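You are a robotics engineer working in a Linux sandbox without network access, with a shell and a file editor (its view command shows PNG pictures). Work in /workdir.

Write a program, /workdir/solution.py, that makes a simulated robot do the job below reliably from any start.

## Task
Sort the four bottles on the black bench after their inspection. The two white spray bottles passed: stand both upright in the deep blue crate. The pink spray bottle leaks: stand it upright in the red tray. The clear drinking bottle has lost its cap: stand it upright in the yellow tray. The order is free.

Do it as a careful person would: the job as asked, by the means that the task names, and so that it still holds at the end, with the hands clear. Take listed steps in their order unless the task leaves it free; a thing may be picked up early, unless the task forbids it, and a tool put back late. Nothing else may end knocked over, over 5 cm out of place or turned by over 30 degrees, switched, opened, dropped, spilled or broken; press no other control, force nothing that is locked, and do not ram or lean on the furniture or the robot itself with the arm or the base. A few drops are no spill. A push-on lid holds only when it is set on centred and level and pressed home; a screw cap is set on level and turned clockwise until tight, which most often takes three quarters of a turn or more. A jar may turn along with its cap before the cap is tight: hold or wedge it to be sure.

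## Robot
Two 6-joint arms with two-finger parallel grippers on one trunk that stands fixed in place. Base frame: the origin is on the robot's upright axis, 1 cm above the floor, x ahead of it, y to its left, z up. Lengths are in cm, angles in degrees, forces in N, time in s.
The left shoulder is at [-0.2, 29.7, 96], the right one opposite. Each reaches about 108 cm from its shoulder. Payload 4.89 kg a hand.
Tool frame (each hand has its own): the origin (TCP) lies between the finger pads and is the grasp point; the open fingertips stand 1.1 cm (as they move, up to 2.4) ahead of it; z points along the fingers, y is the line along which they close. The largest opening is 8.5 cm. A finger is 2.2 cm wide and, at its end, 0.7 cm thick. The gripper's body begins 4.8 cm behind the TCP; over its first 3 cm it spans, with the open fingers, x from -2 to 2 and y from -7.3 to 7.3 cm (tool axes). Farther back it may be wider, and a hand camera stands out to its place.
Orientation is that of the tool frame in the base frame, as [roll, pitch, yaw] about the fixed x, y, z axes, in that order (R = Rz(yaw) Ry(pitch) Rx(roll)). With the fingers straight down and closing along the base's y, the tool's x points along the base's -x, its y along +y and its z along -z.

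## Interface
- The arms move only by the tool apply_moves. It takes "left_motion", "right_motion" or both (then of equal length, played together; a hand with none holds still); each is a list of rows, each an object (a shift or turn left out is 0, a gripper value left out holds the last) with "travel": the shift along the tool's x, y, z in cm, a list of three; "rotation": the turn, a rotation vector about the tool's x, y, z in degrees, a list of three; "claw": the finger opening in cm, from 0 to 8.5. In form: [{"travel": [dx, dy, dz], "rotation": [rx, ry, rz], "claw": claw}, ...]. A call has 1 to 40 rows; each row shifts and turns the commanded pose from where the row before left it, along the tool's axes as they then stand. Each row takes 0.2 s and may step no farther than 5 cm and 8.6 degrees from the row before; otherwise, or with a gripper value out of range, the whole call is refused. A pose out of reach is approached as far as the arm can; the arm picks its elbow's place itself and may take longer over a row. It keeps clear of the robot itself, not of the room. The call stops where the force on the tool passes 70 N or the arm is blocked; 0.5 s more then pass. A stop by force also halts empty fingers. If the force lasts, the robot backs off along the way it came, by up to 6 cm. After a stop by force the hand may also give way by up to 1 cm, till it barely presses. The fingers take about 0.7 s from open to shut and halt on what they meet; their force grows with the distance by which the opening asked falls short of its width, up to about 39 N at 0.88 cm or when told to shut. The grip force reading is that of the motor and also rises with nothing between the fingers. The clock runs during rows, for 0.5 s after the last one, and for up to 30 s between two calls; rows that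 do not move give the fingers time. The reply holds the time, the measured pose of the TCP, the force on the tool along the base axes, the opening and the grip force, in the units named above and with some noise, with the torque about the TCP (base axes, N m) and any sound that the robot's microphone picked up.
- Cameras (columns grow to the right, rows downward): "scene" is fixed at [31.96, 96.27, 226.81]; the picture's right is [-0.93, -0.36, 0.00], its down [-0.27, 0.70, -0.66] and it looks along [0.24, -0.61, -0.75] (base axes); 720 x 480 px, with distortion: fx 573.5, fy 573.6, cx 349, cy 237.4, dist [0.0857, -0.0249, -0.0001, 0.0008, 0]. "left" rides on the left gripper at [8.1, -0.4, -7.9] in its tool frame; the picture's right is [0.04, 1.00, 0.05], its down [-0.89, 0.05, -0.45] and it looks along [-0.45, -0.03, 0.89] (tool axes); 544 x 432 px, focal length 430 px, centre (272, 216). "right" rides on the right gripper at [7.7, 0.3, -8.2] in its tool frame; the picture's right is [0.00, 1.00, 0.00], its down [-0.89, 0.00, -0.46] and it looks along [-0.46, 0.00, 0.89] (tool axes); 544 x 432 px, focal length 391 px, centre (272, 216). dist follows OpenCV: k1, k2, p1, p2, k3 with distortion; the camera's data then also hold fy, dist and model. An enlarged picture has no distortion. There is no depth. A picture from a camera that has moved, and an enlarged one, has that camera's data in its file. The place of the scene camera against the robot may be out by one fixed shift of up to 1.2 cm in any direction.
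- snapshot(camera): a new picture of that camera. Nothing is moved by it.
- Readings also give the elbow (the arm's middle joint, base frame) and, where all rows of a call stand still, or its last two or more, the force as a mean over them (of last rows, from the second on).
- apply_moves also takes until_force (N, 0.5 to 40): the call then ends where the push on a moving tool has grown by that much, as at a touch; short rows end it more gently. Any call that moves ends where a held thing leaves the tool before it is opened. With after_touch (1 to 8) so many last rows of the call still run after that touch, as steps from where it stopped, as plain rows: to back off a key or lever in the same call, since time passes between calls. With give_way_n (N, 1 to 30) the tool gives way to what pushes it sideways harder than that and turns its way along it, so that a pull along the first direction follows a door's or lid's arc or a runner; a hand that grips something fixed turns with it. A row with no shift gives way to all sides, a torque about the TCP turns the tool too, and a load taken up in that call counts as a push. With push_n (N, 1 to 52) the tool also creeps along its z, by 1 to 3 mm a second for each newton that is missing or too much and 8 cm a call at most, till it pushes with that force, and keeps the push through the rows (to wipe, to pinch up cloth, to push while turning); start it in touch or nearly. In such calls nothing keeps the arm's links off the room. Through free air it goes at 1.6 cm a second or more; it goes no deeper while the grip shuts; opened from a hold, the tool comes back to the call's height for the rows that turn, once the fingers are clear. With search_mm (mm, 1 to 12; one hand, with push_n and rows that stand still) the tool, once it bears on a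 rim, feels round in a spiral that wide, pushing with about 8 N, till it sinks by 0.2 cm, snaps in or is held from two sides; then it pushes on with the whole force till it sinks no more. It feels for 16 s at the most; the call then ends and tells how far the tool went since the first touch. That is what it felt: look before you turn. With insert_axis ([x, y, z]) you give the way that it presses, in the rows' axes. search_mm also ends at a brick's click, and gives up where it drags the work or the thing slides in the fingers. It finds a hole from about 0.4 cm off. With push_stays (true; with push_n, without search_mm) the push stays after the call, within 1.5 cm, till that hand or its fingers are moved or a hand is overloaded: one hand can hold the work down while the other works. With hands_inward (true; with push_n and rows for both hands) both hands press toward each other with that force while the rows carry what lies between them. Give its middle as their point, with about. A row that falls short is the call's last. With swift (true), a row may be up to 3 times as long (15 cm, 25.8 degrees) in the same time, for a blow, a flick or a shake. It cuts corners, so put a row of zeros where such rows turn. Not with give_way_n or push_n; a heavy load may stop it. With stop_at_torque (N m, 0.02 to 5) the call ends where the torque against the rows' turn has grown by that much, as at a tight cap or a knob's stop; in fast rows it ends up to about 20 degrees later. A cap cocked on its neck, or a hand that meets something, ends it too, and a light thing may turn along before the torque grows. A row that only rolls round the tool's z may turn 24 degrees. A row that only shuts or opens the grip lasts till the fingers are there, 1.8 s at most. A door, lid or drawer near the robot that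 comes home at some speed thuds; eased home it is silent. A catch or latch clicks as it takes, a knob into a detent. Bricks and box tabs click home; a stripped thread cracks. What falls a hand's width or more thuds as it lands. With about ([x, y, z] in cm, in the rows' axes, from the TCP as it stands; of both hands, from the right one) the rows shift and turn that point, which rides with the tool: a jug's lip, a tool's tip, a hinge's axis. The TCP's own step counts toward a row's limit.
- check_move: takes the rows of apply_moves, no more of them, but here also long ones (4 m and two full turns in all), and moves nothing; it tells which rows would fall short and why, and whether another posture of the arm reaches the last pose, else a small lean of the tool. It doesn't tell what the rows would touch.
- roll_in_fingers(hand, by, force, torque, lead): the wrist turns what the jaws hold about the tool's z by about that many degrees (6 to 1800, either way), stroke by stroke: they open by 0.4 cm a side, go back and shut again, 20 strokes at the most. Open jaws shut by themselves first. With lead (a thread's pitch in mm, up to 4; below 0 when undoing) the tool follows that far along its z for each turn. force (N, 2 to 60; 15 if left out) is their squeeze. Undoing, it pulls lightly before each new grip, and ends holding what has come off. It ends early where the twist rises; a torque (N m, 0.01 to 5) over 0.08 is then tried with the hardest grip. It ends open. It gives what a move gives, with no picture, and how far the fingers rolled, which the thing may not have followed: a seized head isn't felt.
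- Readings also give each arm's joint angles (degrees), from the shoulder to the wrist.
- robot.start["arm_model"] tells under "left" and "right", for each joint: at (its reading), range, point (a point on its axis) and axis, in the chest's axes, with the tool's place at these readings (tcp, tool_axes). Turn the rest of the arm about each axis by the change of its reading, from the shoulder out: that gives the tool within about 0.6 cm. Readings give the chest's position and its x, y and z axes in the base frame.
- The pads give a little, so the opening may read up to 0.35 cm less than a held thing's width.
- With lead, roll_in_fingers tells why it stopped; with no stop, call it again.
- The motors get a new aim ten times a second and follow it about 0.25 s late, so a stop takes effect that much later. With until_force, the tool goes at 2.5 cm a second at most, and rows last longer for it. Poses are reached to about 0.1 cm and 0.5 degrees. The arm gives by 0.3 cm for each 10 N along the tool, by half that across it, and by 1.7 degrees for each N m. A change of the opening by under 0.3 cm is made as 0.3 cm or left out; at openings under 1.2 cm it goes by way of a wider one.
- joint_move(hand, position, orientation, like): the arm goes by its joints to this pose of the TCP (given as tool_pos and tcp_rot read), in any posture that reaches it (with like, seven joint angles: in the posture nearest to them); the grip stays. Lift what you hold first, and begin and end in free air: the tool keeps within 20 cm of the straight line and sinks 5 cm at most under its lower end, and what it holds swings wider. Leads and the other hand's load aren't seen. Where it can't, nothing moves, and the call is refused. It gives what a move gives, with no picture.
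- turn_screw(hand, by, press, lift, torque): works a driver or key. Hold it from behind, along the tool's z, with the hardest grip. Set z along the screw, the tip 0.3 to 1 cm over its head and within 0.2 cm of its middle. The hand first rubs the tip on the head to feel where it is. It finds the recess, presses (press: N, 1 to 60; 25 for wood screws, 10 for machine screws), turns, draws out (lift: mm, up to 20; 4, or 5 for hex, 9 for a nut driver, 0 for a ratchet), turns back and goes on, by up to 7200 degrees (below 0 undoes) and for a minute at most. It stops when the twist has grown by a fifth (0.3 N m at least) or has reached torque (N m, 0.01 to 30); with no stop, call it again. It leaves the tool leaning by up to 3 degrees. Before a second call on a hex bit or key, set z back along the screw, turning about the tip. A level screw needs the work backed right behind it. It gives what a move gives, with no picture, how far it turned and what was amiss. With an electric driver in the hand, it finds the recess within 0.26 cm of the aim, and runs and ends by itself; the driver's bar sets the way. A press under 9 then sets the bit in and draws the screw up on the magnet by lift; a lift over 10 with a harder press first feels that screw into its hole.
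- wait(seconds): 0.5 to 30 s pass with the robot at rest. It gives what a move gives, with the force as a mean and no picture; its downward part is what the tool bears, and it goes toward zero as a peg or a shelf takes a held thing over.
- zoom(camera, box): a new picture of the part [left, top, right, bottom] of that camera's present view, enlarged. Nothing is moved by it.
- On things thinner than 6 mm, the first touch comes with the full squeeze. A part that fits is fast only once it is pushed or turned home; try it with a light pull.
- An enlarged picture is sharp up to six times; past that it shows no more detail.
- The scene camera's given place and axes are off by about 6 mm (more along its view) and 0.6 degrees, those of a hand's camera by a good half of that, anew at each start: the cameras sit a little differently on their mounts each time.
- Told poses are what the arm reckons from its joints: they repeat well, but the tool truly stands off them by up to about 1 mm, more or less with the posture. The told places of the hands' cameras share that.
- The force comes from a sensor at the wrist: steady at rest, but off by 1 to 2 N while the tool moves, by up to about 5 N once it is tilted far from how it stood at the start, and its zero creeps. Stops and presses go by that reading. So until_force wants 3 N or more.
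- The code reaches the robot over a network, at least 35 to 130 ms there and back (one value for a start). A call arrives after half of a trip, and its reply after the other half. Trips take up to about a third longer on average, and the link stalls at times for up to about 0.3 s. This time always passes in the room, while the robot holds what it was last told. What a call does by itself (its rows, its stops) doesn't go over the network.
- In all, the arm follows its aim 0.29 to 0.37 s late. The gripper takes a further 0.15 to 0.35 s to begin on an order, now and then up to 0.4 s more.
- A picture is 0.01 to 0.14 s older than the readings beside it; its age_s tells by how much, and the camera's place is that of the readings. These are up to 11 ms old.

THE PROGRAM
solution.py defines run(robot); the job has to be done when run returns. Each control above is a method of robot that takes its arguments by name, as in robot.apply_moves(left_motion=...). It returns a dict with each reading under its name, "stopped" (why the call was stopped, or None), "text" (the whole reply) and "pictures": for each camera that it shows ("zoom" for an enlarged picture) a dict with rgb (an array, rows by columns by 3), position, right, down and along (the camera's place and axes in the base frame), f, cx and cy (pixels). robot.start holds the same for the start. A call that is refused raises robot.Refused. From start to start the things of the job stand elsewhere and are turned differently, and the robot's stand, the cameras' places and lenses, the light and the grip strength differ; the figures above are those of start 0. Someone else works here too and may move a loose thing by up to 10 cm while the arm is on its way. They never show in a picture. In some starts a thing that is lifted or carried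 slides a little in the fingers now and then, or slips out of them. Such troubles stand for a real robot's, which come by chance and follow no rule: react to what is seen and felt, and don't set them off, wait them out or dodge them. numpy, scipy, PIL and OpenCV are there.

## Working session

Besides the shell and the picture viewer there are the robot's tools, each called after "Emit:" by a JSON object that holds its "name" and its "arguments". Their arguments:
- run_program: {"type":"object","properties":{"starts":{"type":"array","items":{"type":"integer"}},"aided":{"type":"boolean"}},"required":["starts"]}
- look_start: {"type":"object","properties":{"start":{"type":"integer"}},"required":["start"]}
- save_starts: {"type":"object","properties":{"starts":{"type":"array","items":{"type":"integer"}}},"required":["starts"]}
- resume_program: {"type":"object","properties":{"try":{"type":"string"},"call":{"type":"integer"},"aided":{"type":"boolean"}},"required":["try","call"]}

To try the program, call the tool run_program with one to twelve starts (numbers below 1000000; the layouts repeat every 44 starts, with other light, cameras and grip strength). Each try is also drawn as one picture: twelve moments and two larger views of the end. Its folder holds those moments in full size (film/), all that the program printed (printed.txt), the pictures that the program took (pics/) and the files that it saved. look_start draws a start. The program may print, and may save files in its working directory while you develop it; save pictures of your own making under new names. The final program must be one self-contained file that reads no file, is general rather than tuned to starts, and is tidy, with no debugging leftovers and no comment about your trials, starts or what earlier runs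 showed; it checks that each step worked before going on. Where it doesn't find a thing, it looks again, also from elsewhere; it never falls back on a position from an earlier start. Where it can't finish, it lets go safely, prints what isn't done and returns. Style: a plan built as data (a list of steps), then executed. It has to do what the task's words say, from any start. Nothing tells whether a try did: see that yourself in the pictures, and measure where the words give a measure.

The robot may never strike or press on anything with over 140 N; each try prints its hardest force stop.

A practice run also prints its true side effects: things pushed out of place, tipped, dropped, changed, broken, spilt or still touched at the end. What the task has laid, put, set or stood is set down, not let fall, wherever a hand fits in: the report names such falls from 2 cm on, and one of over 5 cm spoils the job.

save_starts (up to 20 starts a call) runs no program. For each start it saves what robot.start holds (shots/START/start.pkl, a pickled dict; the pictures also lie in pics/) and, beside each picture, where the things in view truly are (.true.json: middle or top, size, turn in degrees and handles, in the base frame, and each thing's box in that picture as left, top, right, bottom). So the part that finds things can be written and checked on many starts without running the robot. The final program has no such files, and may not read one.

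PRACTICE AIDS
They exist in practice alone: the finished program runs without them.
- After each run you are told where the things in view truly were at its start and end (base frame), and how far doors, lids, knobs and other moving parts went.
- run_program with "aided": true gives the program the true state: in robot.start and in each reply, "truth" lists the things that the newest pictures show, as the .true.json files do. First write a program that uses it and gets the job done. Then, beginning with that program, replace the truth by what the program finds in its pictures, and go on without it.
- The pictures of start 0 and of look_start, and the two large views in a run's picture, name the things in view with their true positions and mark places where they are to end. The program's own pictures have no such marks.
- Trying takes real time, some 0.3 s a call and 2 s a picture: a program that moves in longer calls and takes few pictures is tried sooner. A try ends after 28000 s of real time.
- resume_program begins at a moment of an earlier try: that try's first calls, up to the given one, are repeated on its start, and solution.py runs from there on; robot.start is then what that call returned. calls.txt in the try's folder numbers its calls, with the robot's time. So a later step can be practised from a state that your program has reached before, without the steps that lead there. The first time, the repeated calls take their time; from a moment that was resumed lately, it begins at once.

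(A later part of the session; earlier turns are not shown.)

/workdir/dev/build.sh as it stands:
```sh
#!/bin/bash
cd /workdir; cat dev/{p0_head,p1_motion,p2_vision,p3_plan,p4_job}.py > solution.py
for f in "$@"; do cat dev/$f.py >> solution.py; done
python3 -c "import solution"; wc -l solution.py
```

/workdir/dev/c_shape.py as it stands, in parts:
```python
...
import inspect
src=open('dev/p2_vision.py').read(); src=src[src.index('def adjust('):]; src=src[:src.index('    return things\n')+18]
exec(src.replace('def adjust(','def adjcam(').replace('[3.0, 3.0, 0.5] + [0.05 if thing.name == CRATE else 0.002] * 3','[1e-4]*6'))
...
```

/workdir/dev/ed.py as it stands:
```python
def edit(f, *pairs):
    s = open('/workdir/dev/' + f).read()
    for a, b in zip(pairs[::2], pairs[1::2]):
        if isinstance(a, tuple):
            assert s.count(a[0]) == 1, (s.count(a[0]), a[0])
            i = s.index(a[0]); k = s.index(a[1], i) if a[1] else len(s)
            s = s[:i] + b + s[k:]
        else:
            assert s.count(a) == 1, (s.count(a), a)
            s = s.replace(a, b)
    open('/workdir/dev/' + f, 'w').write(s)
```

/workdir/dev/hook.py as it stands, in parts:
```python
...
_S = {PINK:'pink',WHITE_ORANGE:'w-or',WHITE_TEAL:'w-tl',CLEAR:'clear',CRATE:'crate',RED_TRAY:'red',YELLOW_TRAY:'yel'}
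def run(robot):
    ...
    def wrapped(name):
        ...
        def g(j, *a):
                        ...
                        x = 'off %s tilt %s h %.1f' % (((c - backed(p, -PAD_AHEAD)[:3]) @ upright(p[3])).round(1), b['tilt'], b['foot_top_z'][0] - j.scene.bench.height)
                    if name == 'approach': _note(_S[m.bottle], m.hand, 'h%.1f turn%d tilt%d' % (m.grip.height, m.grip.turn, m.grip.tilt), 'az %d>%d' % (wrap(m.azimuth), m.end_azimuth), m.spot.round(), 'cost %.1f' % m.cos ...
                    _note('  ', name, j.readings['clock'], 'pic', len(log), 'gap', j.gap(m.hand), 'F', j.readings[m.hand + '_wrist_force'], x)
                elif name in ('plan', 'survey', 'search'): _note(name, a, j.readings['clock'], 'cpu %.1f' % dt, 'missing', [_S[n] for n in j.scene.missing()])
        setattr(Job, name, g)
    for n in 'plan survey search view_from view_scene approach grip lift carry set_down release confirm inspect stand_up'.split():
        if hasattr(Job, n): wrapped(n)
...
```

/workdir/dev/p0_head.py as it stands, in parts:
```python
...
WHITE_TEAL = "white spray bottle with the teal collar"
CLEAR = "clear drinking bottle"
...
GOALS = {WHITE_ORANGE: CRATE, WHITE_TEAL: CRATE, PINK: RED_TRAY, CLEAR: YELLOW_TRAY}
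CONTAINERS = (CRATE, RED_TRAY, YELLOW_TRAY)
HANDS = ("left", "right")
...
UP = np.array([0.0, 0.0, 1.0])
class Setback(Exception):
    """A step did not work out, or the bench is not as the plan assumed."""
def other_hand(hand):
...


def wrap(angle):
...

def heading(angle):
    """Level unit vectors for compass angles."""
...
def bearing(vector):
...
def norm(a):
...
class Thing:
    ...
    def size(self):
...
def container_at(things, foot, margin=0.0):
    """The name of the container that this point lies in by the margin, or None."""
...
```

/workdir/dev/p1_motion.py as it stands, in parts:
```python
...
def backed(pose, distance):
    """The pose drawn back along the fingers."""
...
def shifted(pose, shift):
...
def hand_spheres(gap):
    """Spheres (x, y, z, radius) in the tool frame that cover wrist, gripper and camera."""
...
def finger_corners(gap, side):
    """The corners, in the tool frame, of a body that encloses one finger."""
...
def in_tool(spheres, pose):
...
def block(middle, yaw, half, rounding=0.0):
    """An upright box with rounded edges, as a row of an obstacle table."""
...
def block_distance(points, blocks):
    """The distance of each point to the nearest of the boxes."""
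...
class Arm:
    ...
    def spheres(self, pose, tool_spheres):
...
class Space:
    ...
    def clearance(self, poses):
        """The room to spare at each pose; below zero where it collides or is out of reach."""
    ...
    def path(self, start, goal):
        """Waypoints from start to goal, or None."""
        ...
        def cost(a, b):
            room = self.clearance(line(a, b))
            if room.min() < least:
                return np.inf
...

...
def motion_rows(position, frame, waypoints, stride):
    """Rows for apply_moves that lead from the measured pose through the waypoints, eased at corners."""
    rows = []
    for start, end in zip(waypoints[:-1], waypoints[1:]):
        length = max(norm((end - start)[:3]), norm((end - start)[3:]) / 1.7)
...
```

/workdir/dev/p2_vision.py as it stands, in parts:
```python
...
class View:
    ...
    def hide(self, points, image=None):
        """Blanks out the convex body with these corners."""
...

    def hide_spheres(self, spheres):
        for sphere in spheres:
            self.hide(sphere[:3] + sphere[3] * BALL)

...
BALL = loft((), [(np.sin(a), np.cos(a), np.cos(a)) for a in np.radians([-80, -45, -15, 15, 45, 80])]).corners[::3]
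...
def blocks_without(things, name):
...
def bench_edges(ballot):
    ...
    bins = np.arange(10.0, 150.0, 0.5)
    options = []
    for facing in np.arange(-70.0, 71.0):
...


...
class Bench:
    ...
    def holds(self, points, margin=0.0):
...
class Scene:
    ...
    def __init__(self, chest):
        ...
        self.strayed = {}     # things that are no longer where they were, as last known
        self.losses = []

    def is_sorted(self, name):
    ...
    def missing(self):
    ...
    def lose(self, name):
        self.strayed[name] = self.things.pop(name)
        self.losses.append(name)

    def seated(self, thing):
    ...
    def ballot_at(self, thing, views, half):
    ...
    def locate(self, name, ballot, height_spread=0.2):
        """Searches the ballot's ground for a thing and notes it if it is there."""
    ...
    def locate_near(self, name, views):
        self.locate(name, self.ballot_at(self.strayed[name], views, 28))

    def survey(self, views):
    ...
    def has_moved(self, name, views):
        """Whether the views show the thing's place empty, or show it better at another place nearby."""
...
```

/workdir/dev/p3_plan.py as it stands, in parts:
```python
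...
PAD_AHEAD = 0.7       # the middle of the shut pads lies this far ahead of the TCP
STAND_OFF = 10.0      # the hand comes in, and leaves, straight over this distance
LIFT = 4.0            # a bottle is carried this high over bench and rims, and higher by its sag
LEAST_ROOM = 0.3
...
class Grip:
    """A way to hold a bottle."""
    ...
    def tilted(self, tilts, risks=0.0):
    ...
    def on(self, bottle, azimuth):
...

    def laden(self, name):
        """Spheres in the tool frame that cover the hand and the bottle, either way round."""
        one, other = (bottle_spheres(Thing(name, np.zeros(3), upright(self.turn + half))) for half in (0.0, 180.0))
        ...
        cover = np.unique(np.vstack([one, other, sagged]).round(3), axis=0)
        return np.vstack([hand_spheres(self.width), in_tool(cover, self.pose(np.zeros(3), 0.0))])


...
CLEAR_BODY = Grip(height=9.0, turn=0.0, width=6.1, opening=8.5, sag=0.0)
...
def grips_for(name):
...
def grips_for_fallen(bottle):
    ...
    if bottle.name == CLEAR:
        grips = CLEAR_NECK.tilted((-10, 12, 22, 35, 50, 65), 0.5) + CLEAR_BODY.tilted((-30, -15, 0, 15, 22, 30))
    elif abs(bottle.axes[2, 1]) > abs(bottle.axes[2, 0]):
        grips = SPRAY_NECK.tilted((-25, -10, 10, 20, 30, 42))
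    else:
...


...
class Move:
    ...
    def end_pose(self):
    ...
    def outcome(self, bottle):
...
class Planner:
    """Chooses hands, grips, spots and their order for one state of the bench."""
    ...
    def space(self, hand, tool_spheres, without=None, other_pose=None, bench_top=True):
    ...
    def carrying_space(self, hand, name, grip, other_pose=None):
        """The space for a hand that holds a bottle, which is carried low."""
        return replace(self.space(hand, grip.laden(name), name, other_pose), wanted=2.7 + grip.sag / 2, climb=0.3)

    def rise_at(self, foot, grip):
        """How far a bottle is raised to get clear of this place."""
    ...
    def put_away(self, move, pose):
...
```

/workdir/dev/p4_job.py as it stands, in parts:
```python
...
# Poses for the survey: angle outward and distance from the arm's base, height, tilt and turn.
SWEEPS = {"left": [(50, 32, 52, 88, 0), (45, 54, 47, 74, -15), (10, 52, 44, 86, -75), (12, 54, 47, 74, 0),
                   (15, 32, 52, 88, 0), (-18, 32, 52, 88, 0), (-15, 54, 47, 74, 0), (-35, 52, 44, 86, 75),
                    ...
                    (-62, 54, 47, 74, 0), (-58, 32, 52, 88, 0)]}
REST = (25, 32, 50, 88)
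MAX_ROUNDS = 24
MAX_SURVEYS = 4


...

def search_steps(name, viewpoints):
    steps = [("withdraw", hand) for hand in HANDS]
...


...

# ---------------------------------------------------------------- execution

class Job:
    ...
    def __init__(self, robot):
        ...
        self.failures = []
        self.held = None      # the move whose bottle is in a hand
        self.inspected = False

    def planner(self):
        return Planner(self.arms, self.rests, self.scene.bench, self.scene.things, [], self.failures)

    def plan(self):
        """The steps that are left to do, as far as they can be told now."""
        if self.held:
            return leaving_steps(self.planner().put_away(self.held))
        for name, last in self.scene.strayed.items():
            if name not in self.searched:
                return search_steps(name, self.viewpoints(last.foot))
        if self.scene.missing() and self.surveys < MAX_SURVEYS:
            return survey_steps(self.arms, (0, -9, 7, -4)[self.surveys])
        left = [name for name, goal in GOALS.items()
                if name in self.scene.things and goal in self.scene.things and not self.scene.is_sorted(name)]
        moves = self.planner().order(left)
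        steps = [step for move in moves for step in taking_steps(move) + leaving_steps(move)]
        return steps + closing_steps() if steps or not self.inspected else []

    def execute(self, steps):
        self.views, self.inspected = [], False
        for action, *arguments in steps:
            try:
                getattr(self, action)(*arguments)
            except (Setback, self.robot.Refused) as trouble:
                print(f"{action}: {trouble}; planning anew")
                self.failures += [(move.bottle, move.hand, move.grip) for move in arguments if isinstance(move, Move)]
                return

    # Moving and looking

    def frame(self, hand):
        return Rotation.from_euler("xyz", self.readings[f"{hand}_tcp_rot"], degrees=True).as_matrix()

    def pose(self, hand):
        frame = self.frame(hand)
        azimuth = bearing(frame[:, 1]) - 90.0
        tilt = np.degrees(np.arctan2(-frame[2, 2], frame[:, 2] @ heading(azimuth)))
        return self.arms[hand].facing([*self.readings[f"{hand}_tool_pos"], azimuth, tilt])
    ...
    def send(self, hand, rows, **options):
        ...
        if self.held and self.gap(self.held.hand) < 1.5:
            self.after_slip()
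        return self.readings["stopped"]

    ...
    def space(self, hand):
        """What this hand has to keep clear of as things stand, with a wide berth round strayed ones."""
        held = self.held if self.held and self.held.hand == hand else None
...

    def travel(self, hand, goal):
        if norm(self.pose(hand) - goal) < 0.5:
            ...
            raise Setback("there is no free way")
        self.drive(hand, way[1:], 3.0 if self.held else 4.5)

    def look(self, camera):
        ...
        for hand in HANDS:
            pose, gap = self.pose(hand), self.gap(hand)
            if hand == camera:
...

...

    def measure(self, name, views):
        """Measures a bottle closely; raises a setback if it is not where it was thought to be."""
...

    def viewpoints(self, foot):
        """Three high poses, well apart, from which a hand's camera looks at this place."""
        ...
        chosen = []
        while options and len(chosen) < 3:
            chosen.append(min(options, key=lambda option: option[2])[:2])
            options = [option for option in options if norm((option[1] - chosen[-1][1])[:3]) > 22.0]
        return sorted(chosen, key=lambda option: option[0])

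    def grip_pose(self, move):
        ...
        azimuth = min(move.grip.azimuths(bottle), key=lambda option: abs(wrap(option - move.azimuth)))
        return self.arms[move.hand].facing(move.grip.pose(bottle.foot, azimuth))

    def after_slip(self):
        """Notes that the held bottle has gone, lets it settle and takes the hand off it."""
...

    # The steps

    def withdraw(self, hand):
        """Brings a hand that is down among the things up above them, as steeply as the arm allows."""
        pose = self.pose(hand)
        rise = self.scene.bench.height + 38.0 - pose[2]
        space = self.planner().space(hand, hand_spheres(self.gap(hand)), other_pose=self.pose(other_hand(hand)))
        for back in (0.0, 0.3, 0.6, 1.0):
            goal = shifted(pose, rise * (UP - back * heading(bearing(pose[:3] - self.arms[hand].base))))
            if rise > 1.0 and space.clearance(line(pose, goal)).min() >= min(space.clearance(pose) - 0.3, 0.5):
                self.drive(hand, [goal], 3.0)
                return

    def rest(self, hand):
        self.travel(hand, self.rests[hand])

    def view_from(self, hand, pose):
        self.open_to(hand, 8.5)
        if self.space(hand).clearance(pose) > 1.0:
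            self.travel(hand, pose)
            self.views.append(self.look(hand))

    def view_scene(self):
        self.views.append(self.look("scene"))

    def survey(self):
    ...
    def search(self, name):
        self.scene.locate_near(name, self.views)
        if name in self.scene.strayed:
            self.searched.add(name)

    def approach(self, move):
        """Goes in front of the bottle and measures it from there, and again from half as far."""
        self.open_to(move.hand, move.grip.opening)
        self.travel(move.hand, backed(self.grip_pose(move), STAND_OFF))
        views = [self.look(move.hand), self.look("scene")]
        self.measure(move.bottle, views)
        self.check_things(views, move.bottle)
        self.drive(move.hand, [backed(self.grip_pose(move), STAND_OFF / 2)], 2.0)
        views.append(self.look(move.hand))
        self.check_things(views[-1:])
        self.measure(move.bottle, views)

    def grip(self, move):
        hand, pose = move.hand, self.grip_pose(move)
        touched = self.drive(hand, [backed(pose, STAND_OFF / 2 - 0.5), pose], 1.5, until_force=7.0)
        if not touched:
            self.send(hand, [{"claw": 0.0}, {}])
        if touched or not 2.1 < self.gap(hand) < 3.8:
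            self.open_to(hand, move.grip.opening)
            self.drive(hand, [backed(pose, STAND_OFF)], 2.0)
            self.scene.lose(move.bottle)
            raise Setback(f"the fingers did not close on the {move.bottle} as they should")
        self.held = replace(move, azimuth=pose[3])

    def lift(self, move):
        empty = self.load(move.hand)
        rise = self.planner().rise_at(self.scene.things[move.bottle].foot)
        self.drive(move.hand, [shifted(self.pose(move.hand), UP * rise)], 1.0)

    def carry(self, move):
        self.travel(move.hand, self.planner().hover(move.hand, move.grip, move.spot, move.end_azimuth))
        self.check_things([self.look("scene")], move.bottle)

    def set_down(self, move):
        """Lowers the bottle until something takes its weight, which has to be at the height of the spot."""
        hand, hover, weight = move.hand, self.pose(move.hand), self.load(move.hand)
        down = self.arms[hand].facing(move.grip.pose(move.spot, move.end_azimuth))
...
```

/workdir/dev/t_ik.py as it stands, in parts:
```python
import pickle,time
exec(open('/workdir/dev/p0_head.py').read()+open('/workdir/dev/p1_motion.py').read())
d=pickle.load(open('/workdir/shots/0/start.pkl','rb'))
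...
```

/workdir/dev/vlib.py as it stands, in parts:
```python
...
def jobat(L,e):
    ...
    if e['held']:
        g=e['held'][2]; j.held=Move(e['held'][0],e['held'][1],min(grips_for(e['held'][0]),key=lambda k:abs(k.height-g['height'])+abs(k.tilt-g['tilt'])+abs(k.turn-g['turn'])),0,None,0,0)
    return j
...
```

```bash
cd /workdir && python3 - <<'E'
exec(open('/workdir/dev/ed.py').read())
edit('p3_plan.py',
'LIFT = 4.0 ','LIFT = 4.5 ',
'wanted=2.7 + grip.sag / 2','wanted=3.3 + grip.sag / 4',
'''CLEAR_BODY.tilted((-30, -15, 0, 15, 22, 30))
''','''CLEAR_BODY.tilted((-30, -15, 0, 15, 22, 30))
        grips += replace(CLEAR_BODY, height=4.5).tilted((-45, -30), 0.5)
''')
edit('p1_motion.py','if room.min() < least:','if room.min() < least or abs(b[3] - a[3]) > 170:',
'''    rows = []
    for start, end''','''    rows, waypoints = [], np.array(waypoints)
    waypoints[1:, 3] = waypoints[0, 3] + np.cumsum(wrap(np.diff(waypoints[:, 3])))
    for start, end''')
edit('p4_job.py',
'[(50, 32, 52, 88, 0), (45, 54','[(43, 32, 52, 88, 0), (45, 54',
('''def search_steps''','''# ---------------------------------------------------------------- execution'''),
'''def viewing_steps(viewpoints):
    return [step for hand, pose in sorted(viewpoints, key=lambda viewpoint: viewpoint[0])
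            for step in (("rest", other_hand(hand)), ("view_from", hand, pose))]


def search_steps(name, viewpoints):
    return [("withdraw", hand) for hand in HANDS] + viewing_steps(viewpoints) + [("view_scene",), ("search", name)]


def taking_steps(move):
    return [("rest", other_hand(move.hand)), ("approach", move), ("grip", move)]


def leaving_steps(move):
    return [("set_down", move), ("release", move), ("confirm", move)]


def sorting_steps(moves):
    return [step for move in moves
            for step in taking_steps(move) + [("lift", move), ("carry", move)] + leaving_steps(move)]


def righting_steps(move):
    return taking_steps(move) + [("swing", move)] + leaving_steps(move)


def resting_steps():
    return [(action, hand) for action in ("withdraw", "rest") for hand in HANDS]


''',
('''        self.held = None      # the move''','''    # Moving and looking'''),
'''        self.held = None      # the move whose bottle is in a hand
        self.hitches = 0      # setbacks since it was taken
        self.inspected = False

    def planner(self):
        berths = [block(last.foot, last.yaw, (*(last.size[:2] / 2 + 10), last.size[2]), 2)
                  for last in self.scene.strayed.values()]
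        return Planner(self.arms, self.rests, self.scene.bench, self.scene.things, berths, self.failures)

    def plan(self):
        """The steps that are left to do, as far as they can be told now."""
        things = self.scene.things
        if self.held:
            if self.hitches < 3 and not things[self.held.bottle].fallen:
                move = self.planner().put_away(self.held, self.pose(self.held.hand))
                if move:
                    return [("carry", move)] + leaving_steps(move)
            return [("let_go",)]
        for name, last in self.scene.strayed.items():
            if name not in self.searched:
                return search_steps(name, self.viewpoints(last.foot, 3))
        if self.scene.missing() and self.surveys < len(SURVEY_OFFSETS):
            return survey_steps(self.arms, SURVEY_OFFSETS[self.surveys])
        left = [name for name in GOALS if name in things and not self.scene.is_sorted(name)]
        for name in (name for name in left if things[name].fallen):
            for move in self.planner().righting(name):
                return righting_steps(move)
        moves = self.planner().sorting([name for name in left if GOALS[name] in things and not things[name].fallen])
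        if moves or self.inspected:
            return sorting_steps(moves)
        viewpoints = [viewpoint for name in CONTAINERS if name in things
                      for viewpoint in self.viewpoints(things[name].foot, 1)]
        return viewing_steps(viewpoints) + resting_steps() + [("view_scene",), ("inspect",)]

    def execute(self, steps):
        """Carries out the steps up to the first that does not work out."""
        self.views = []
        for action, *arguments in steps:
            try:
                getattr(self, action)(*arguments)
            except (Setback, self.robot.Refused) as trouble:
                print(f"Setback in step '{action}': {trouble}")
                self.failures += [move for move in arguments if isinstance(move, Move)]
                self.hitches += 1
                return

''',
'''MAX_SURVEYS = 4
''','',
'''REST = (25''','''SURVEY_OFFSETS = (0, -9, 5, -4, 2)    # each further survey looks from other angles
REST = (25''',
('''        """What this hand has to keep clear''','''    def travel'''),
'''        """What this hand has to keep clear of as things stand."""
        other_pose = self.pose(other_hand(hand))
        if self.held and self.held.hand == hand:
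            return self.planner().carrying_space(hand, self.held.bottle, self.held.grip, other_pose)
        return self.planner().space(hand, hand_spheres(self.gap(hand)), other_pose=other_pose)

''',
'3.0 if self.held else 4.5','2.2 if self.held else 4.5',
('''            pose, gap = self.pose(hand), self.gap(hand)''','''    def measure'''),
'''            pose = self.pose(hand)
            if hand == camera:
                for side in (-1, 1):
                    view.hide(finger_corners(self.gap(hand), side) @ self.frame(hand).T + pose[:3])
            else:
                view.hide_spheres(self.arms[hand].spheres(pose, hand_spheres(self.gap(hand))), 1.2)
        if self.held:
            hand, load = self.held.hand, self.held.grip.load(self.held.bottle)
            view.hide_spheres(self.arms[hand].spheres(self.pose(hand), load)[-len(load):], 0.8)
        return view

    def check_things(self, views, but=None):
        """Raises a setback if the views show that something was moved."""
        moved = [name for name in self.scene.things
                 if name != but and self.scene.false_alarms.count(name) < 2 and self.scene.has_moved(name, views)]
        for name in moved:
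            self.scene.lose(name)
        if moved:
            raise Setback(f"the {' and the '.join(moved)} did not stay in place")

''',
('''    def viewpoints(self, foot):''','''        options = []'''),
'''    def viewpoints(self, foot, count):
        """So many high poses, well apart, from which a hand's camera looks at this place."""
''',
'len(chosen) < 3','len(chosen) < count',
'return sorted(chosen, key=lambda option: option[0])','return chosen',
'move.grip.pose(bottle.foot, azimuth))','move.grip.on(bottle, azimuth))',
('''    def after_slip''','''    # The steps'''),
'''    def lose_held(self):
        """Opens the hand, and notes that its bottle has to be looked for somewhere below it."""
        move, self.held = self.held, None
        self.scene.things[move.bottle].foot = np.array([*self.pose(move.hand)[:2], self.scene.bench.height])
        self.scene.lose(move.bottle)
        self.open_to(move.hand, move.grip.opening)

''',
'''            self.after_slip()
''','''            name = self.held.bottle
            self.lose_held()
            raise Setback(f"the {name} slipped out of the fingers")
''',
'''        space = self.planner().space(hand, hand_spheres(self.gap(hand)), other_pose=self.pose(other_hand(hand)))
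''','''        space = replace(self.planner(), berths=[]).space(hand, hand_spheres(self.gap(hand)),
                                                         other_pose=self.pose(other_hand(hand)))
''',
('''        self.scene.locate_near(name, self.views)''',None),
'''        self.scene.locate_near(name, self.views)
        if name in self.scene.strayed:
            self.searched.add(name)

    def approach(self, move):
        """Goes in front of the bottle and measures it from there, and again from half as far."""
        self.open_to(move.hand, move.grip.opening)
        self.travel(move.hand, backed(self.grip_pose(move), STAND_OFF))
        views = [self.look(move.hand), self.look("scene")]
        self.measure(move.bottle, views)
        self.check_things(views)
        self.drive(move.hand, [backed(self.grip_pose(move), STAND_OFF / 2)], 2.0)
        views.append(self.look(move.hand))
        self.measure(move.bottle, views)
        self.check_things(views[-1:])

    def grip(self, move):
        hand, pose = move.hand, self.grip_pose(move)
        touched = self.drive(hand, [backed(pose, STAND_OFF / 2 - 0.5), pose], 1.5, until_force=7.0)
        if not touched:
            self.send(hand, [{"claw": 0.0}, {}])
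        if touched or abs(self.gap(hand) - move.grip.width) > 0.75:
            self.scene.lose(move.bottle)
            self.open_to(hand, move.grip.opening)
            self.drive(hand, [backed(pose, STAND_OFF)], 2.0)
            raise Setback(f"the fingers did not close on the {move.bottle} as they should")
        self.held, self.hitches, self.inspected = replace(move, azimuth=pose[3]), 0, False

    def lift(self, move):
        empty = self.load(move.hand)
        rise = self.planner().rise_at(self.scene.things[move.bottle].foot, move.grip)
        self.drive(move.hand, [shifted(self.pose(move.hand), UP * rise)], 1.0)
        if self.load(move.hand) < empty + 1.0:
            raise Setback(f"the hand does not bear the weight of the {move.bottle}")

    def carry(self, move):
        self.travel(move.hand, self.planner().hover(move.hand, move.grip, move.spot, move.end_azimuth))
        self.check_things([self.look(move.hand), self.look("scene")], move.bottle)

    def swing(self, move):
        if self.drive(move.hand, self.held.swing(self.scene.things[move.bottle]), 2.0, until_force=25.0):
            raise Setback(f"the {move.bottle} is caught on something")

    def lower(self, hand, lowest):
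        """Lowers the held bottle until something takes its weight; false if nothing does."""
        weight = self.load(hand)
        for _ in range(3):
            touched = self.drive(hand, [lowest], 1.0, until_force=4.0)
            if not touched or self.load(hand) < weight - 1.2:
                break
        return touched

    def set_down(self, move):
        hand, hover, down = move.hand, self.pose(move.hand), move.end_pose()
        if not self.lower(hand, shifted(down, -2.0 * UP)) or self.pose(hand)[2] > down[2] + 2.7 + move.grip.sag / 2:
            container = container_at(self.scene.things, move.spot)
            if container:
                self.scene.lose(container)
            self.drive(hand, [hover], 1.5)
            raise Setback(f"the {move.bottle} did not land at the height of its place")

    def release(self, move):
        things = self.scene.things
        things[move.bottle] = replace(move, azimuth=self.held.azimuth).outcome(things[move.bottle])
        self.held = None
        self.open_to(move.hand, move.grip.opening)
        self.drive(move.hand, [move.end_pose(), backed(move.end_pose(), STAND_OFF)], 2.0)

    def confirm(self, move):
        self.measure(move.bottle, [self.look(move.hand), self.look("scene")])

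    def let_go(self):
        """Sets a bottle that cannot be taken anywhere down right where it is."""
        hand = self.held.hand
        pose = self.pose(hand)
        self.lower(hand, shifted(pose, UP * (self.scene.bench.height - pose[2])))
        self.lose_held()
        self.drive(hand, [backed(self.pose(hand), STAND_OFF)], 2.0)

    def inspect(self):
        """Measures everything once more, so that the verdict rests on how things stand now."""
        self.inspected = True
        self.check_things(self.views)
        for name in list(self.scene.things):
            self.measure(name, self.views)


def run(robot):
    job = Job(robot)
    for _ in range(MAX_ROUNDS):
        steps = job.plan()
        if not steps:
            break
        job.execute(steps)
    job.execute([("let_go",)] * bool(job.held) + resting_steps())
    undone = [name for name in GOALS if not job.scene.is_sorted(name)]
    for name in undone:
        print(f"Not done: the {name} does not stand in the {GOALS[name]}.")
    if not undone:
        print("All four bottles stand where they belong.")
''')
edit('p3_plan.py',
'''    def laden(self, name):
        """Spheres in the tool frame that cover the hand and the bottle, either way round."""''',
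'''    def load(self, name):
        """Spheres in the tool frame that cover the bottle, either way round."""''',
'''        return np.vstack([hand_spheres(self.width), in_tool(cover, self.pose(np.zeros(3), 0.0))])
''','''        return in_tool(cover, self.pose(np.zeros(3), 0.0))

    def laden(self, name):
        return np.vstack([hand_spheres(self.width), self.load(name)])
''')
edit('p2_vision.py',
'def hide_spheres(self, spheres):','def hide_spheres(self, spheres, margin):','sphere[3] * BALL)','(sphere[3] + margin) * BALL)',
'''        self.losses = []
''','''        self.false_alarms = []
''',
'''        self.losses.append(name)
''','',
'''        self.locate(name, self.ballot_at(self.strayed[name], views, 28))
''','''        last = self.strayed[name]
        self.locate(name, self.ballot_at(last, views, 28))
        if name in self.things and norm(self.things[name].foot - last.foot) < 1.0:
            self.false_alarms.append(name)
''')
edit('hook.py','confirm inspect stand_up','confirm inspect swing let_go',
"'cost %.1f' % m.cost)","'cost %.1f' % m.cost, 'lean', m.end_lean)",
"'F', j.readings[m.hand + '_wrist_force'], x)","'F', j.readings[m.hand + '_wrist_force'], 'h %.1f' % (backed(p, -PAD_AHEAD)[2] - j.scene.bench.height - m.grip.height), x)",
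"[_S[n] for n in j.scene.missing()])","[_S[n] for n in j.scene.missing()], [(_S[n], t.foot.round(1), round(t.lean), round(bearing(t.axes[:, 2]))) for n, t in j.scene.things.items() if t.fallen or n in a])")
edit('vlib.py',"min(grips_for(e['held'][0]),key=lambda k:abs(k.height-g['height'])+abs(k.tilt-g['tilt'])+abs(k.turn-g['turn']))","Grip(**g) if 'sag' in g else min(grips_for(e['held'][0]),key=lambda k:abs(k.height-g['height'])+abs(k.tilt-g['tilt'])+abs(k.turn-g['turn']))")
E
cat > dev/t_plan.py <<'E'
exec(open('/workdir/dev/vlib.py').read())
def show(j,names):
    t0=time.time(); P=j.planner(); M=P.sorting(names); out=[]
    for k,m in enumerate(M):
        Q=P.after(M[:k]); x=''
        if m.bottle==CLEAR:
            w=Q.carrying_space(m.hand,CLEAR,m.grip).path(Q.hover(m.hand,m.grip,Q.things[CLEAR].foot,m.azimuth),Q.hover(m.hand,m.grip,m.spot,m.end_azimuth))
            w=np.array(w); x=' h'+str([(int(d),round(float(z),1)) for d,z in zip(np.r_[0,np.cumsum(norm(np.diff(w[:,:2],axis=0)))],w[:,2]-P.bench.height-19.8-0.5)])
        out.append('%s/%s/%d:%.1f%s'%(SHORT[m.bottle],m.hand[0],m.grip.height,m.cost,x))
    print('%.0fs'%(time.time()-t0),len(bottles_of(M)),' '.join(out))
for d in sys.argv[1:]:
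    L=pickle.load(open(d+'/log.pkl','rb')); e=[e for e in L['log'] if len(e['belief'])==7][0]
    print(d[5:],end=' '); show(jobat(L,e),list(GOALS))
    if d.endswith('011_start25'): show(jobat(L,L['log'][-1]),[WHITE_TEAL])
E
python3 dev/t_plan.py runs/011_*
```

```text
011_start1 8s 4 w-or/l/19:1.7 pink/l/19:1.9 w-tl/r/19:1.7 w-tl/l/19:2.8 clear/r/19:5.5 h[(0, 4.2), (32, 9.7)]
011_start10 4s 4 pink/r/19:2.1 w-tl/l/19:2.3 w-or/l/19:4.3 clear/l/19:4.9 h[(0, 4.4), (39, 4.4), (55, 12.7), (63, 9.9)]
011_start13 3s 4 w-or/l/19:2.1 pink/l/19:3.1 w-tl/l/25:4.9 clear/l/19:4.8 h[(0, 4.5), (38, 4.5), (46, 10.0), (56, 10.0)]
011_start17 14s 4 pink/r/19:1.9 w-or/r/19:1.5 w-or/l/19:2.8 w-tl/l/19:8.4 clear/r/19:4.7 h[(0, 4.6), (14, 9.0), (26, 10.1)]
011_start21 5s 4 pink/r/19:2.2 w-tl/l/19:2.3 w-or/r/19:3.9 clear/r/19:4.7 h[(0, 4.6), (20, 4.6), (24, 9.8), (42, 10.1)]
011_start25 18s 4 pink/r/19:2.5 w-or/l/19:3.2 w-tl/r/19:3.5 w-tl/l/25:4.8 clear/r/19:4.8 h[(0, 4.5), (22, 4.5), (27, 10.0), (39, 10.0)]
4s 2 w-or/l/19:3.2 w-or/l/19:3.1 w-tl/r/19:3.5 w-tl/l/25:4.8
011_start28 6s 4 w-or/l/19:3.0 w-tl/r/19:1.2 w-tl/l/19:2.7 clear/l/19:4.7 h[(0, 4.6), (17, 4.6), (35, 4.6), (40, 8.6), (51, 10.1)] pink/r/25:4.8
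011_start33 3s 4 pink/r/19:2.8 w-tl/l/19:3.4 clear/l/19:4.9 h[(0, 4.5), (14, 4.5), (25, 10.0), (36, 10.0)] w-or/l/25:5.1
011_start5 3s 4 w-tl/l/19:1.9 w-or/l/19:2.7 pink/r/19:2.0 clear/r/19:5.1 h[(0, 4.3), (11, 4.3), (25, 9.9), (36, 9.8)]
011_start9 3s 4 w-or/l/19:2.0 pink/r/19:4.7 w-tl/l/19:2.3 clear/r/19:4.9 h[(0, 4.4), (31, 4.4), (35, 9.2), (49, 9.9)]
```

```bash
cd /workdir && python3 - <<'E'
exec(open('/workdir/dev/ed.py').read())
edit('p4_job.py',
('''        if self.drive(move.hand, self.held.swing''','''            raise Setback(f"the {move.bottle} is caught'''),
'''        way = self.held.swing(self.scene.things[move.bottle])
        if self.drive(move.hand, way, 2.0, until_force=25.0):
            reached = np.argmin(norm((way - self.pose(move.hand))[:, :3]))
            self.drive(move.hand, way[reached::-1], 2.0)
''')
E
cat > dev/topple.py <<'E'


# ---- practice-only: lay bottles over on purpose to exercise the recovery
_done = set(); _carry = Job.carry
def _topple(j, move):
    kind = move.bottle == CLEAR
    if kind in _done: return _carry(j, move)
    _done.add(kind)
    rng = np.random.default_rng(int(abs(move.spot[0]) * 1000)); P = j.planner(); h = move.hand
    for _ in range(300):
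        spot = j.scene.bench.bare[rng.integers(len(j.scene.bench.bare))]; az = rng.choice(AZIMUTHS); lean = rng.choice([-24., 30.])
        if abs(spot @ heading(j.scene.bench.facing + 90) + 10) > 40 or container_at(j.scene.things, spot, -6): continue
        if not np.isfinite(P.strain_at(h, move.bottle, move.grip, spot[None], np.array([az]))[0, 0]): continue
        pts = spot + UP * 3 + np.arange(0, 28.)[:, None] * heading(az) * np.sign(lean)
        if block_distance(pts, blocks_without(j.scene.things, move.bottle) + j.scene.bench.clutter).min() < 6 or not j.scene.bench.holds(pts, 3).all(): continue
        p = move.grip.pose(spot + UP * 3, az, lean)
        if P.space(h, hand_spheres(8.5), move.bottle).clearance(np.array([p, backed(p, 12)])).min() < 1: continue
        break
    j.travel(h, P.hover(h, move.grip, spot, az)); j.drive(h, [p], 1.5)
    j.lose_held(); j.open_to(h, 8.5); j.drive(h, [backed(p, 12)], 2.0)
    raise Setback('TEST topple')
Job.carry = _topple
E
dev/build.sh topple hook
```

```text
1751 solution.py
```

Emit:
{"name": "run_program", "arguments": {"starts": [1,5,10,17]}}

```text
start 1: the program ran to its end; ended at 826 s after 378 calls; force stops 0; side effects: none; picture: runs/012_start1/film.png
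truly, at the start (base frame, cm): spray bottle middle [64.5, -7.2, 112.2], turned 49.0 degrees; parts tray middle [48.2, 24.4, 101.5], turned -87.0 degrees; spray bottle middle [43.8, -18.0, 112.2], turned -157.0 degrees; grey tote middle [82.4, 43.7, 108.1], turned 174.0 degrees; spray bottle middle [73.7, -30.2, 112.2], turned -58.0 degrees; water bottle middle [97.4, 5.8, 109.4], turned 168.0 degrees; parts tray middle [89.8, -26.4, 101.5], turned 82.0 degrees; second spray bottle trigger middle [47.2, -16.6, 121.2], turned to -0.0 degrees (shut 0.0, open 20.0); spray bottle trigger middle [62.1, -10.0, 121.2], turned to -0.0 degrees (shut 0.0, open 20.0)
truly, at the end (base frame, cm): spray bottle middle [48.1, 24.1, 112.6], turned 89.0 degrees; parts tray middle [48.2, 24.4, 101.5], turned -87.0 degrees; spray bottle middle [76.2, 44.3, 112.6], turned 15.0 degrees; grey tote middle [82.6, 45.0, 108.1], turned 170.0 degrees; spray bottle middle [88.0, 42.9, 112.6], turned 76.0 degrees; water bottle middle [90.2, -24.7, 109.8], turned 149.0 degrees; parts tray middle [89.8, -26.4, 101.5], turned 82.0 degrees; tool holder middle [44.6, -58.1, 106.8], turned -114.0 degrees
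truly, parts that move: second spray bottle trigger turns from 0 (shut) to 20 (open) degrees: -0 at the start, -0 to -0 on the way, -0 at the end; spray bottle trigger turns from 0 (shut) to 20 (open) degrees: -0 at the start, -0 to -0 on the way, -0 at the end; third spray bottle trigger turns from 0 (shut) to 20 (open) degrees: -0 at the start, -0 to -0 on the way, -0 at the end
Setback in step 'approach': the white spray bottle with the teal collar did not stay in place
Setback in step 'carry': TEST topple
Setback in step 'approach': the white spray bottle with the teal collar did not stay in place
Setback in step 'carry': the white spray bottle with the orange collar slipped out of the fingers
Setback in step 'approach': the yellow tray did not stay in place
Setback in step 'carry': the white spray bottle with the orange collar slipped out of the fingers
Setback in step 'swing': the white spray bottle with the orange collar slipped out of the fingers
Setback in step 'carry': TEST topple
Setback in step 'carry': the clear drinking bottle slipped out of the fingers
Setback in step 'set_down': the clear drinking bottle did not land at the height of its place
Not done: the clear drinking bottle does not stand in the yellow tray.

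start 5: the program ran to its end; ended at 374 s after 188 calls; force stops 0; side effects: none; picture: runs/012_start5/film.png
truly, at the start (base frame, cm): spray bottle middle [76.3, -3.4, 111.2], turned -122.0 degrees; parts tray middle [89.7, -33.8, 100.5], turned 82.0 degrees; spray bottle middle [64.3, -12.6, 111.2], turned 94.0 degrees; grey tote middle [75.0, 38.2, 107.2], turned 11.0 degrees; spray bottle middle [53.5, -19.1, 111.2], turned 57.0 degrees; water bottle middle [95.1, 6.7, 108.4], turned 105.0 degrees; parts tray middle [61.3, 9.9, 100.5], turned -4.0 degrees; third spray bottle trigger middle [51.5, -22.2, 120.2], turned to -0.0 degrees (shut 0.0, open 20.0); second spray bottle trigger middle [64.6, -16.2, 120.2], turned to -0.0 degrees (shut 0.0, open 20.0)
truly, at the end (base frame, cm): spray bottle middle [89.5, -33.6, 111.6], turned -92.0 degrees; parts tray middle [89.7, -33.8, 100.5], turned 82.0 degrees; spray bottle middle [69.8, 31.7, 111.6], turned 25.0 degrees; grey tote middle [75.0, 38.2, 107.2], turned 11.0 degrees; spray bottle middle [79.6, 38.6, 111.6], turned 118.0 degrees; water bottle middle [59.6, 10.0, 108.8], turned 87.0 degrees; parts tray middle [61.3, 9.9, 100.5], turned -4.0 degrees
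truly, parts that move: third spray bottle trigger turns from 0 (shut) to 20 (open) degrees: -0 at the start, -0 to -0 on the way, -0 at the end; second spray bottle trigger turns from 0 (shut) to 20 (open) degrees: -0 at the start, -0 to -0 on the way, -0 at the end; spray bottle trigger turns from 0 (shut) to 20 (open) degrees: -0 at the start, -0 to -0 on the way, -0 at the end
Setback in step 'carry': there is no free way
Setback in step 'lift': the clear drinking bottle slipped out of the fingers
Setback in step 'carry': TEST topple
All four bottles stand where they belong.

start 10: the program ran to its end; ended at 458 s after 222 calls; force stops 0; side effects: none; picture: runs/012_start10/film.png
truly, at the start (base frame, cm): spray bottle middle [62.7, -38.7, 111.5], turned -138.0 degrees; parts tray middle [70.6, -13.0, 100.7], turned 128.0 degrees; spray bottle middle [69.4, 10.6, 111.5], turned -163.0 degrees; grey tote middle [88.6, 58.2, 107.3], turned 152.0 degrees; spray bottle middle [50.1, -16.9, 111.5], turned 17.0 degrees; water bottle middle [95.5, 2.2, 108.6], turned 112.0 degrees; parts tray middle [49.3, 44.5, 100.7], turned 166.0 degrees; third spray bottle trigger middle [46.6, -17.9, 120.5], turned to -0.0 degrees (shut 0.0, open 20.0); second spray bottle trigger middle [72.9, 11.7, 120.5], turned to -0.0 degrees (shut 0.0, open 20.0); spray bottle trigger middle [65.4, -36.2, 120.5], turned to -0.0 degrees (shut 0.0, open 20.0); tool holder middle [46.0, -29.5, 105.6], turned -114.0 degrees
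truly, at the end (base frame, cm): spray bottle middle [70.5, -12.9, 111.9], turned -43.0 degrees; parts tray middle [70.6, -13.0, 100.7], turned 128.0 degrees; spray bottle middle [75.8, 57.8, 111.9], turned -44.0 degrees; grey tote middle [88.6, 58.2, 107.3], turned 152.0 degrees; spray bottle middle [83.6, 65.8, 111.9], turned 128.0 degrees; water bottle middle [51.2, 43.9, 109.0], turned 178.0 degrees; parts tray middle [49.3, 44.5, 100.7], turned 166.0 degrees; tool holder middle [46.1, -59.7, 106.2], turned -69.0 degrees
truly, parts that move: third spray bottle trigger turns from 0 (shut) to 20 (open) degrees: -0 at the start, -0 to -0 on the way, -0 at the end; second spray bottle trigger turns from 0 (shut) to 20 (open) degrees: -0 at the start, -0 to -0 on the way, -0 at the end; spray bottle trigger turns from 0 (shut) to 20 (open) degrees: -0 at the start, -0 to -0 on the way, -0 at the end
Setback in step 'carry': TEST topple
Setback in step 'carry': TEST topple
Setback in step 'carry': the clear drinking bottle slipped out of the fingers
All four bottles stand where they belong.

start 17: the program ran to its end; ended at 611 s after 300 calls; force stops 0; side effects: none; picture: runs/012_start17/film.png
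truly, at the start (base frame, cm): spray bottle middle [54.8, -13.4, 112.5], turned -109.0 degrees; parts tray middle [95.8, -22.7, 101.7], turned -100.0 degrees; spray bottle middle [68.8, -46.1, 112.5], turned 94.0 degrees; grey tote middle [91.0, 27.6, 107.6], turned -176.0 degrees; spray bottle middle [69.7, 3.0, 112.5], turned -159.0 degrees; water bottle middle [67.6, -9.6, 109.6], turned 96.0 degrees; parts tray middle [53.1, 8.0, 101.7], turned -6.0 degrees; spray bottle trigger middle [56.0, -9.9, 121.5], turned to -0.0 degrees (shut 0.0, open 20.0); third spray bottle trigger middle [73.1, 4.3, 121.5], turned to -0.0 degrees (shut 0.0, open 20.0)
truly, at the end (base frame, cm): spray bottle middle [95.6, -22.5, 112.9], turned -91.0 degrees; parts tray middle [95.8, -22.7, 101.7], turned -100.0 degrees; spray bottle middle [78.9, 26.6, 112.9], turned 91.0 degrees; grey tote middle [91.0, 27.6, 107.6], turned -176.0 degrees; spray bottle middle [90.1, 35.8, 112.9], turned -106.0 degrees; water bottle middle [55.2, 8.3, 110.0], turned 56.0 degrees; parts tray middle [53.1, 8.0, 101.7], turned -6.0 degrees; tool holder middle [47.9, -57.3, 106.8], turned -89.0 degrees; tool holder middle [44.6, -66.9, 107.0], turned -124.0 degrees
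truly, parts that move: spray bottle trigger turns from 0 (shut) to 20 (open) degrees: -0 at the start, -0 to -0 on the way, -0 at the end; third spray bottle trigger turns from 0 (shut) to 20 (open) degrees: -0 at the start, -0 to -0 on the way, -0 at the end; second spray bottle trigger turns from 0 (shut) to 20 (open) degrees: -0 at the start, -0 to -0 on the way, -0 at the end
Setback in step 'carry': TEST topple
Setback in step 'carry': the white spray bottle with the teal collar did not stay in place
Setback in step 'approach': the clear drinking bottle did not stay in place
Setback in step 'approach': the clear drinking bottle did not stay in place
Setback in step 'approach': the yellow tray did not stay in place
Setback in step 'carry': TEST topple
All four bottles stand where they belong.
```

```bash
cd /workdir && cat > dev/det.sh <<'E'
#!/bin/bash
# compact trace
sed -E 's/ F \[[^,]*,[^,]*, ([^]]*)\]/ F\1/; s/ pic / p/; s/ gap / g/; s/array//g; s/ cpu [0-9.]+//; s/missing //; s/ lean 0.0//; s/white spray bottle with the //; s/  +/ /g' $1/detail.txt | grep -v '^ release' | awk '/^ /{printf "|%s", $0; next}{printf "\n%s", $0}END{print ""}' | sed -E 's/\| (approach|confirm) ([0-9]+)\.[0-9] (p[0-9]+)[^|]*/|\1 \2 \3/g; s/\| (grip|lift|carry|set_down|swing) [0-9.]+ p[0-9]+/|\1/g'
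E
chmod +x dev/det.sh; dev/det.sh runs/012_start1 | grep -v '^plan'
```

```text
survey () 69.8 [] []
w-or left h19.5 turn90 tilt38 az -67>-15 [88. 43. 99.] cost 1.7|approach 96 p25
search ('teal collar',) 113.4 [] [('w-tl', ([ 73.8, -30.4, 98.5]), 0, -146)]
pink left h19.5 turn90 tilt38 az -40>15 [48. 24. 99.] cost 1.9|approach 133 p32|grip g3.25 F-1.6 h 0.1 |lift g3.25 F-10.6 h 7.7 |carry g8.53 F-1.4 h 11.5 
search ('pink spray bottle',) 172.4 [] [('pink', ([55.8, -3.1, 98.6]), 0, 16)]
pink left h19.5 turn90 tilt46 az 13>0 [48. 24. 99.] cost 2.1|approach 192 p39|grip g3.25 F0.1 h 0.2 |lift g3.25 F-8.9 h 7.6 |carry g3.25 F-9.3 h 12.9 |set_down g3.25 F-7.2 h 0.7 |confirm 218 p43
w-or left h19.5 turn90 tilt38 az -65>-15 [88. 43. 99.] cost 2.5|approach 225 p46
search ('teal collar',) 241.8 [] [('w-tl', ([ 73.8, -30.4, 98.5]), 0, 136)]
w-tl right h19.5 turn90 tilt46 az 32>90 [70. 0. 99.] cost 1.9|approach 255 p53|grip g3.25 F0.4 h 0.1 |lift g3.25 F-7.6 h 7.5 |carry g3.25 F-7.9 h 7.5 |set_down g3.25 F-6.0 h 0.1 |confirm 279 p57
w-tl left h19.5 turn90 tilt38 az -90>-15 [88. 43. 99.] cost 2.0|approach 293 p60|grip g3.19 F-1.0 h 0.1 |lift g3.19 F-9.9 h 7.6 |carry g3.19 F-9.3 h 26.2 |set_down g3.19 F-6.6 h 0.5 |confirm 327 p64
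w-or left h19.5 turn90 tilt46 az -64>60 [77. 50. 99.] cost 2.9|approach 336 p67|grip g3.25 F-1.7 h 0.1 |lift g3.25 F-10.1 h 7.6 |carry g4.71 F-1.8 h 7.7 
search ('orange collar',) 369.1 [] [('w-or', ([ 61.9, -3.4, 101.6]), 91, -15)]
w-or right h19.1 turn90 tilt-25 az -15>14 [ 52. -13. 101.] cost 8.8 lean 90.0|approach 379 p74
search ('yellow tray',) 393.7 [] [('w-or', ([ 61.9, -3.4, 101.4]), 91, -15), ('yel', ([ 89.6, -26.4, 98.6]), 0, 46)]
w-or right h19.1 turn90 tilt-10 az -14>15 [ 52. -13. 101.] cost 9.0 lean 90.0|approach 402 p81|grip g3.04 F0.8 h -16.4 |swing g3.04 F-3.5 h -15.5 |set_down g3.04 F-0.3 h -16.3 |confirm 423 p83
w-or right h19.1 turn90 tilt10 az 14>14 [ 52. -13. 99.] cost 4.6|approach 428 p86|grip g3.04 F0.1 h -16.5 |swing g3.04 F-7.2 h 0.7 |set_down g3.04 F-4.7 h 0.4 |confirm 456 p88
w-or left h19.5 turn90 tilt46 az 10>60 [77. 50. 99.] cost 3.6|approach 471 p91|grip g3.25 F-0.4 h 0.2 |lift g3.25 F-8.5 h 7.6 |carry g4.71 F0.8 h 8.9 
search ('orange collar',) 508.1 [] [('w-or', ([ 64.3, 5. , 101.5]), 91, 81)]
w-or right h19.1 turn90 tilt-25 az 81>51 [ 49. -11. 101.] cost 9.7 lean 90.0|approach 517 p98|grip g3.07 F0.4 h -16.2 |swing g3.07 F-3.2 h -15.4 |set_down g3.07 F-0.4 h -16.2 |confirm 540 p100
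w-or left h19.1 turn90 tilt42 az 51>51 [54. -6. 99.] cost 4.7|approach 554 p103|grip g3.35 F1.6 h -16.3 |swing g4.71 F0.7 h 0.1 
search ('orange collar',) 596.1 [] [('w-or', ([ 56. , -3.1, 101.5]), 91, 49)]
w-or left h19.1 turn90 tilt138 az -130>229 [56. -3. 99.] cost 4.3|approach 612 p110|grip g3.19 F1.1 h -16.5 |swing g3.25 F-7.0 h 0.9 |set_down g3.25 F-5.6 h 0.3 |confirm 640 p112
w-or left h25.0 turn0 tilt42 az -42>15 [76. 44. 99.] cost 4.9|approach 651 p115|grip g2.45 F-0.7 h 0.2 |lift g2.45 F-9.8 h 7.7 |carry g2.45 F-7.6 h 26.1 |set_down g2.45 F-5.3 h 0.6 |confirm 685 p119
clear right h19.8 turn0 tilt20 az 30>-30 [ 90. -26. 99.] cost 5.5|approach 698 p122|grip g2.64 F0.8 h 0.4 |lift g2.64 F-5.0 h 4.9 |carry g8.53 F0.2 h 0.4 
search ('clear drinking bottle',) 743.9 [] [('clear', ([68.6, -6.2, 98.5]), 0, 159)]
clear right h19.8 turn0 tilt45 az 30>15 [ 90. -24. 99.] cost 4.7|approach 751 p129|grip g2.88 F2.2 h 0.2 |lift g2.73 F-5.1 h 4.6 |carry g7.07 F0.1 h 5.8 
search ('clear drinking bottle',) 786.4 [] [('clear', ([ 75.4, -14. , 98.5]), 0, -14)]
clear right h19.8 turn0 tilt55 az 15>15 [ 90. -24. 99.] cost 4.8|approach 793 p136|grip g3.07 F0.7 h 0.1 |lift g2.51 F-4.7 h 4.6 |carry g2.51 F-5.1 h 10.1 |set_down g2.51 F-4.9 h 10.1 
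```

View /workdir/runs/012_start1/film.png

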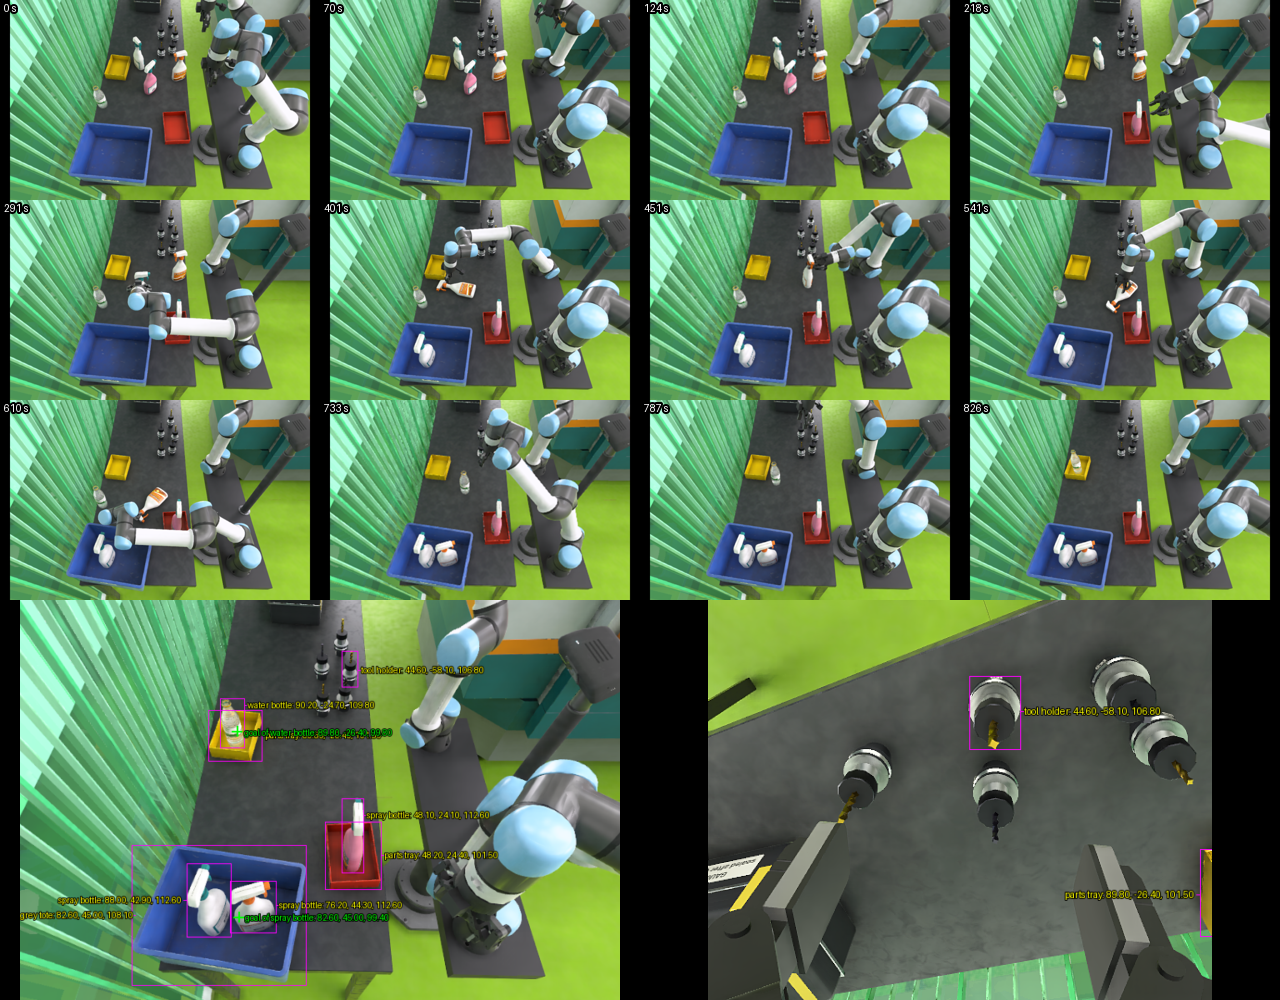

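```bash
cd /workdir && for d in runs/007_start9 runs/008_start9 runs/009_start13 runs/009_start21; do echo == $d; grep -v '^$' $d/printed.txt | cut -c1-150 | tail -14; done; sed -n 1,200p dev/exp2.py | grep -n -i -E "grip|height" | head -20
```

```text
== runs/007_start9
== runs/008_start9
== runs/009_start13
== runs/009_start21
10:        def gp(b,az): return arm.facing(backed(grip_pose(b.to_base((0,0,z)), az, tilt),ahead-PAD_AHEAD))
32:                p=j.pose(hand); j.go(hand,[shifted(p,-UP*(j.things[name].foot[2]-j.bench.height+0.1))],3)
```

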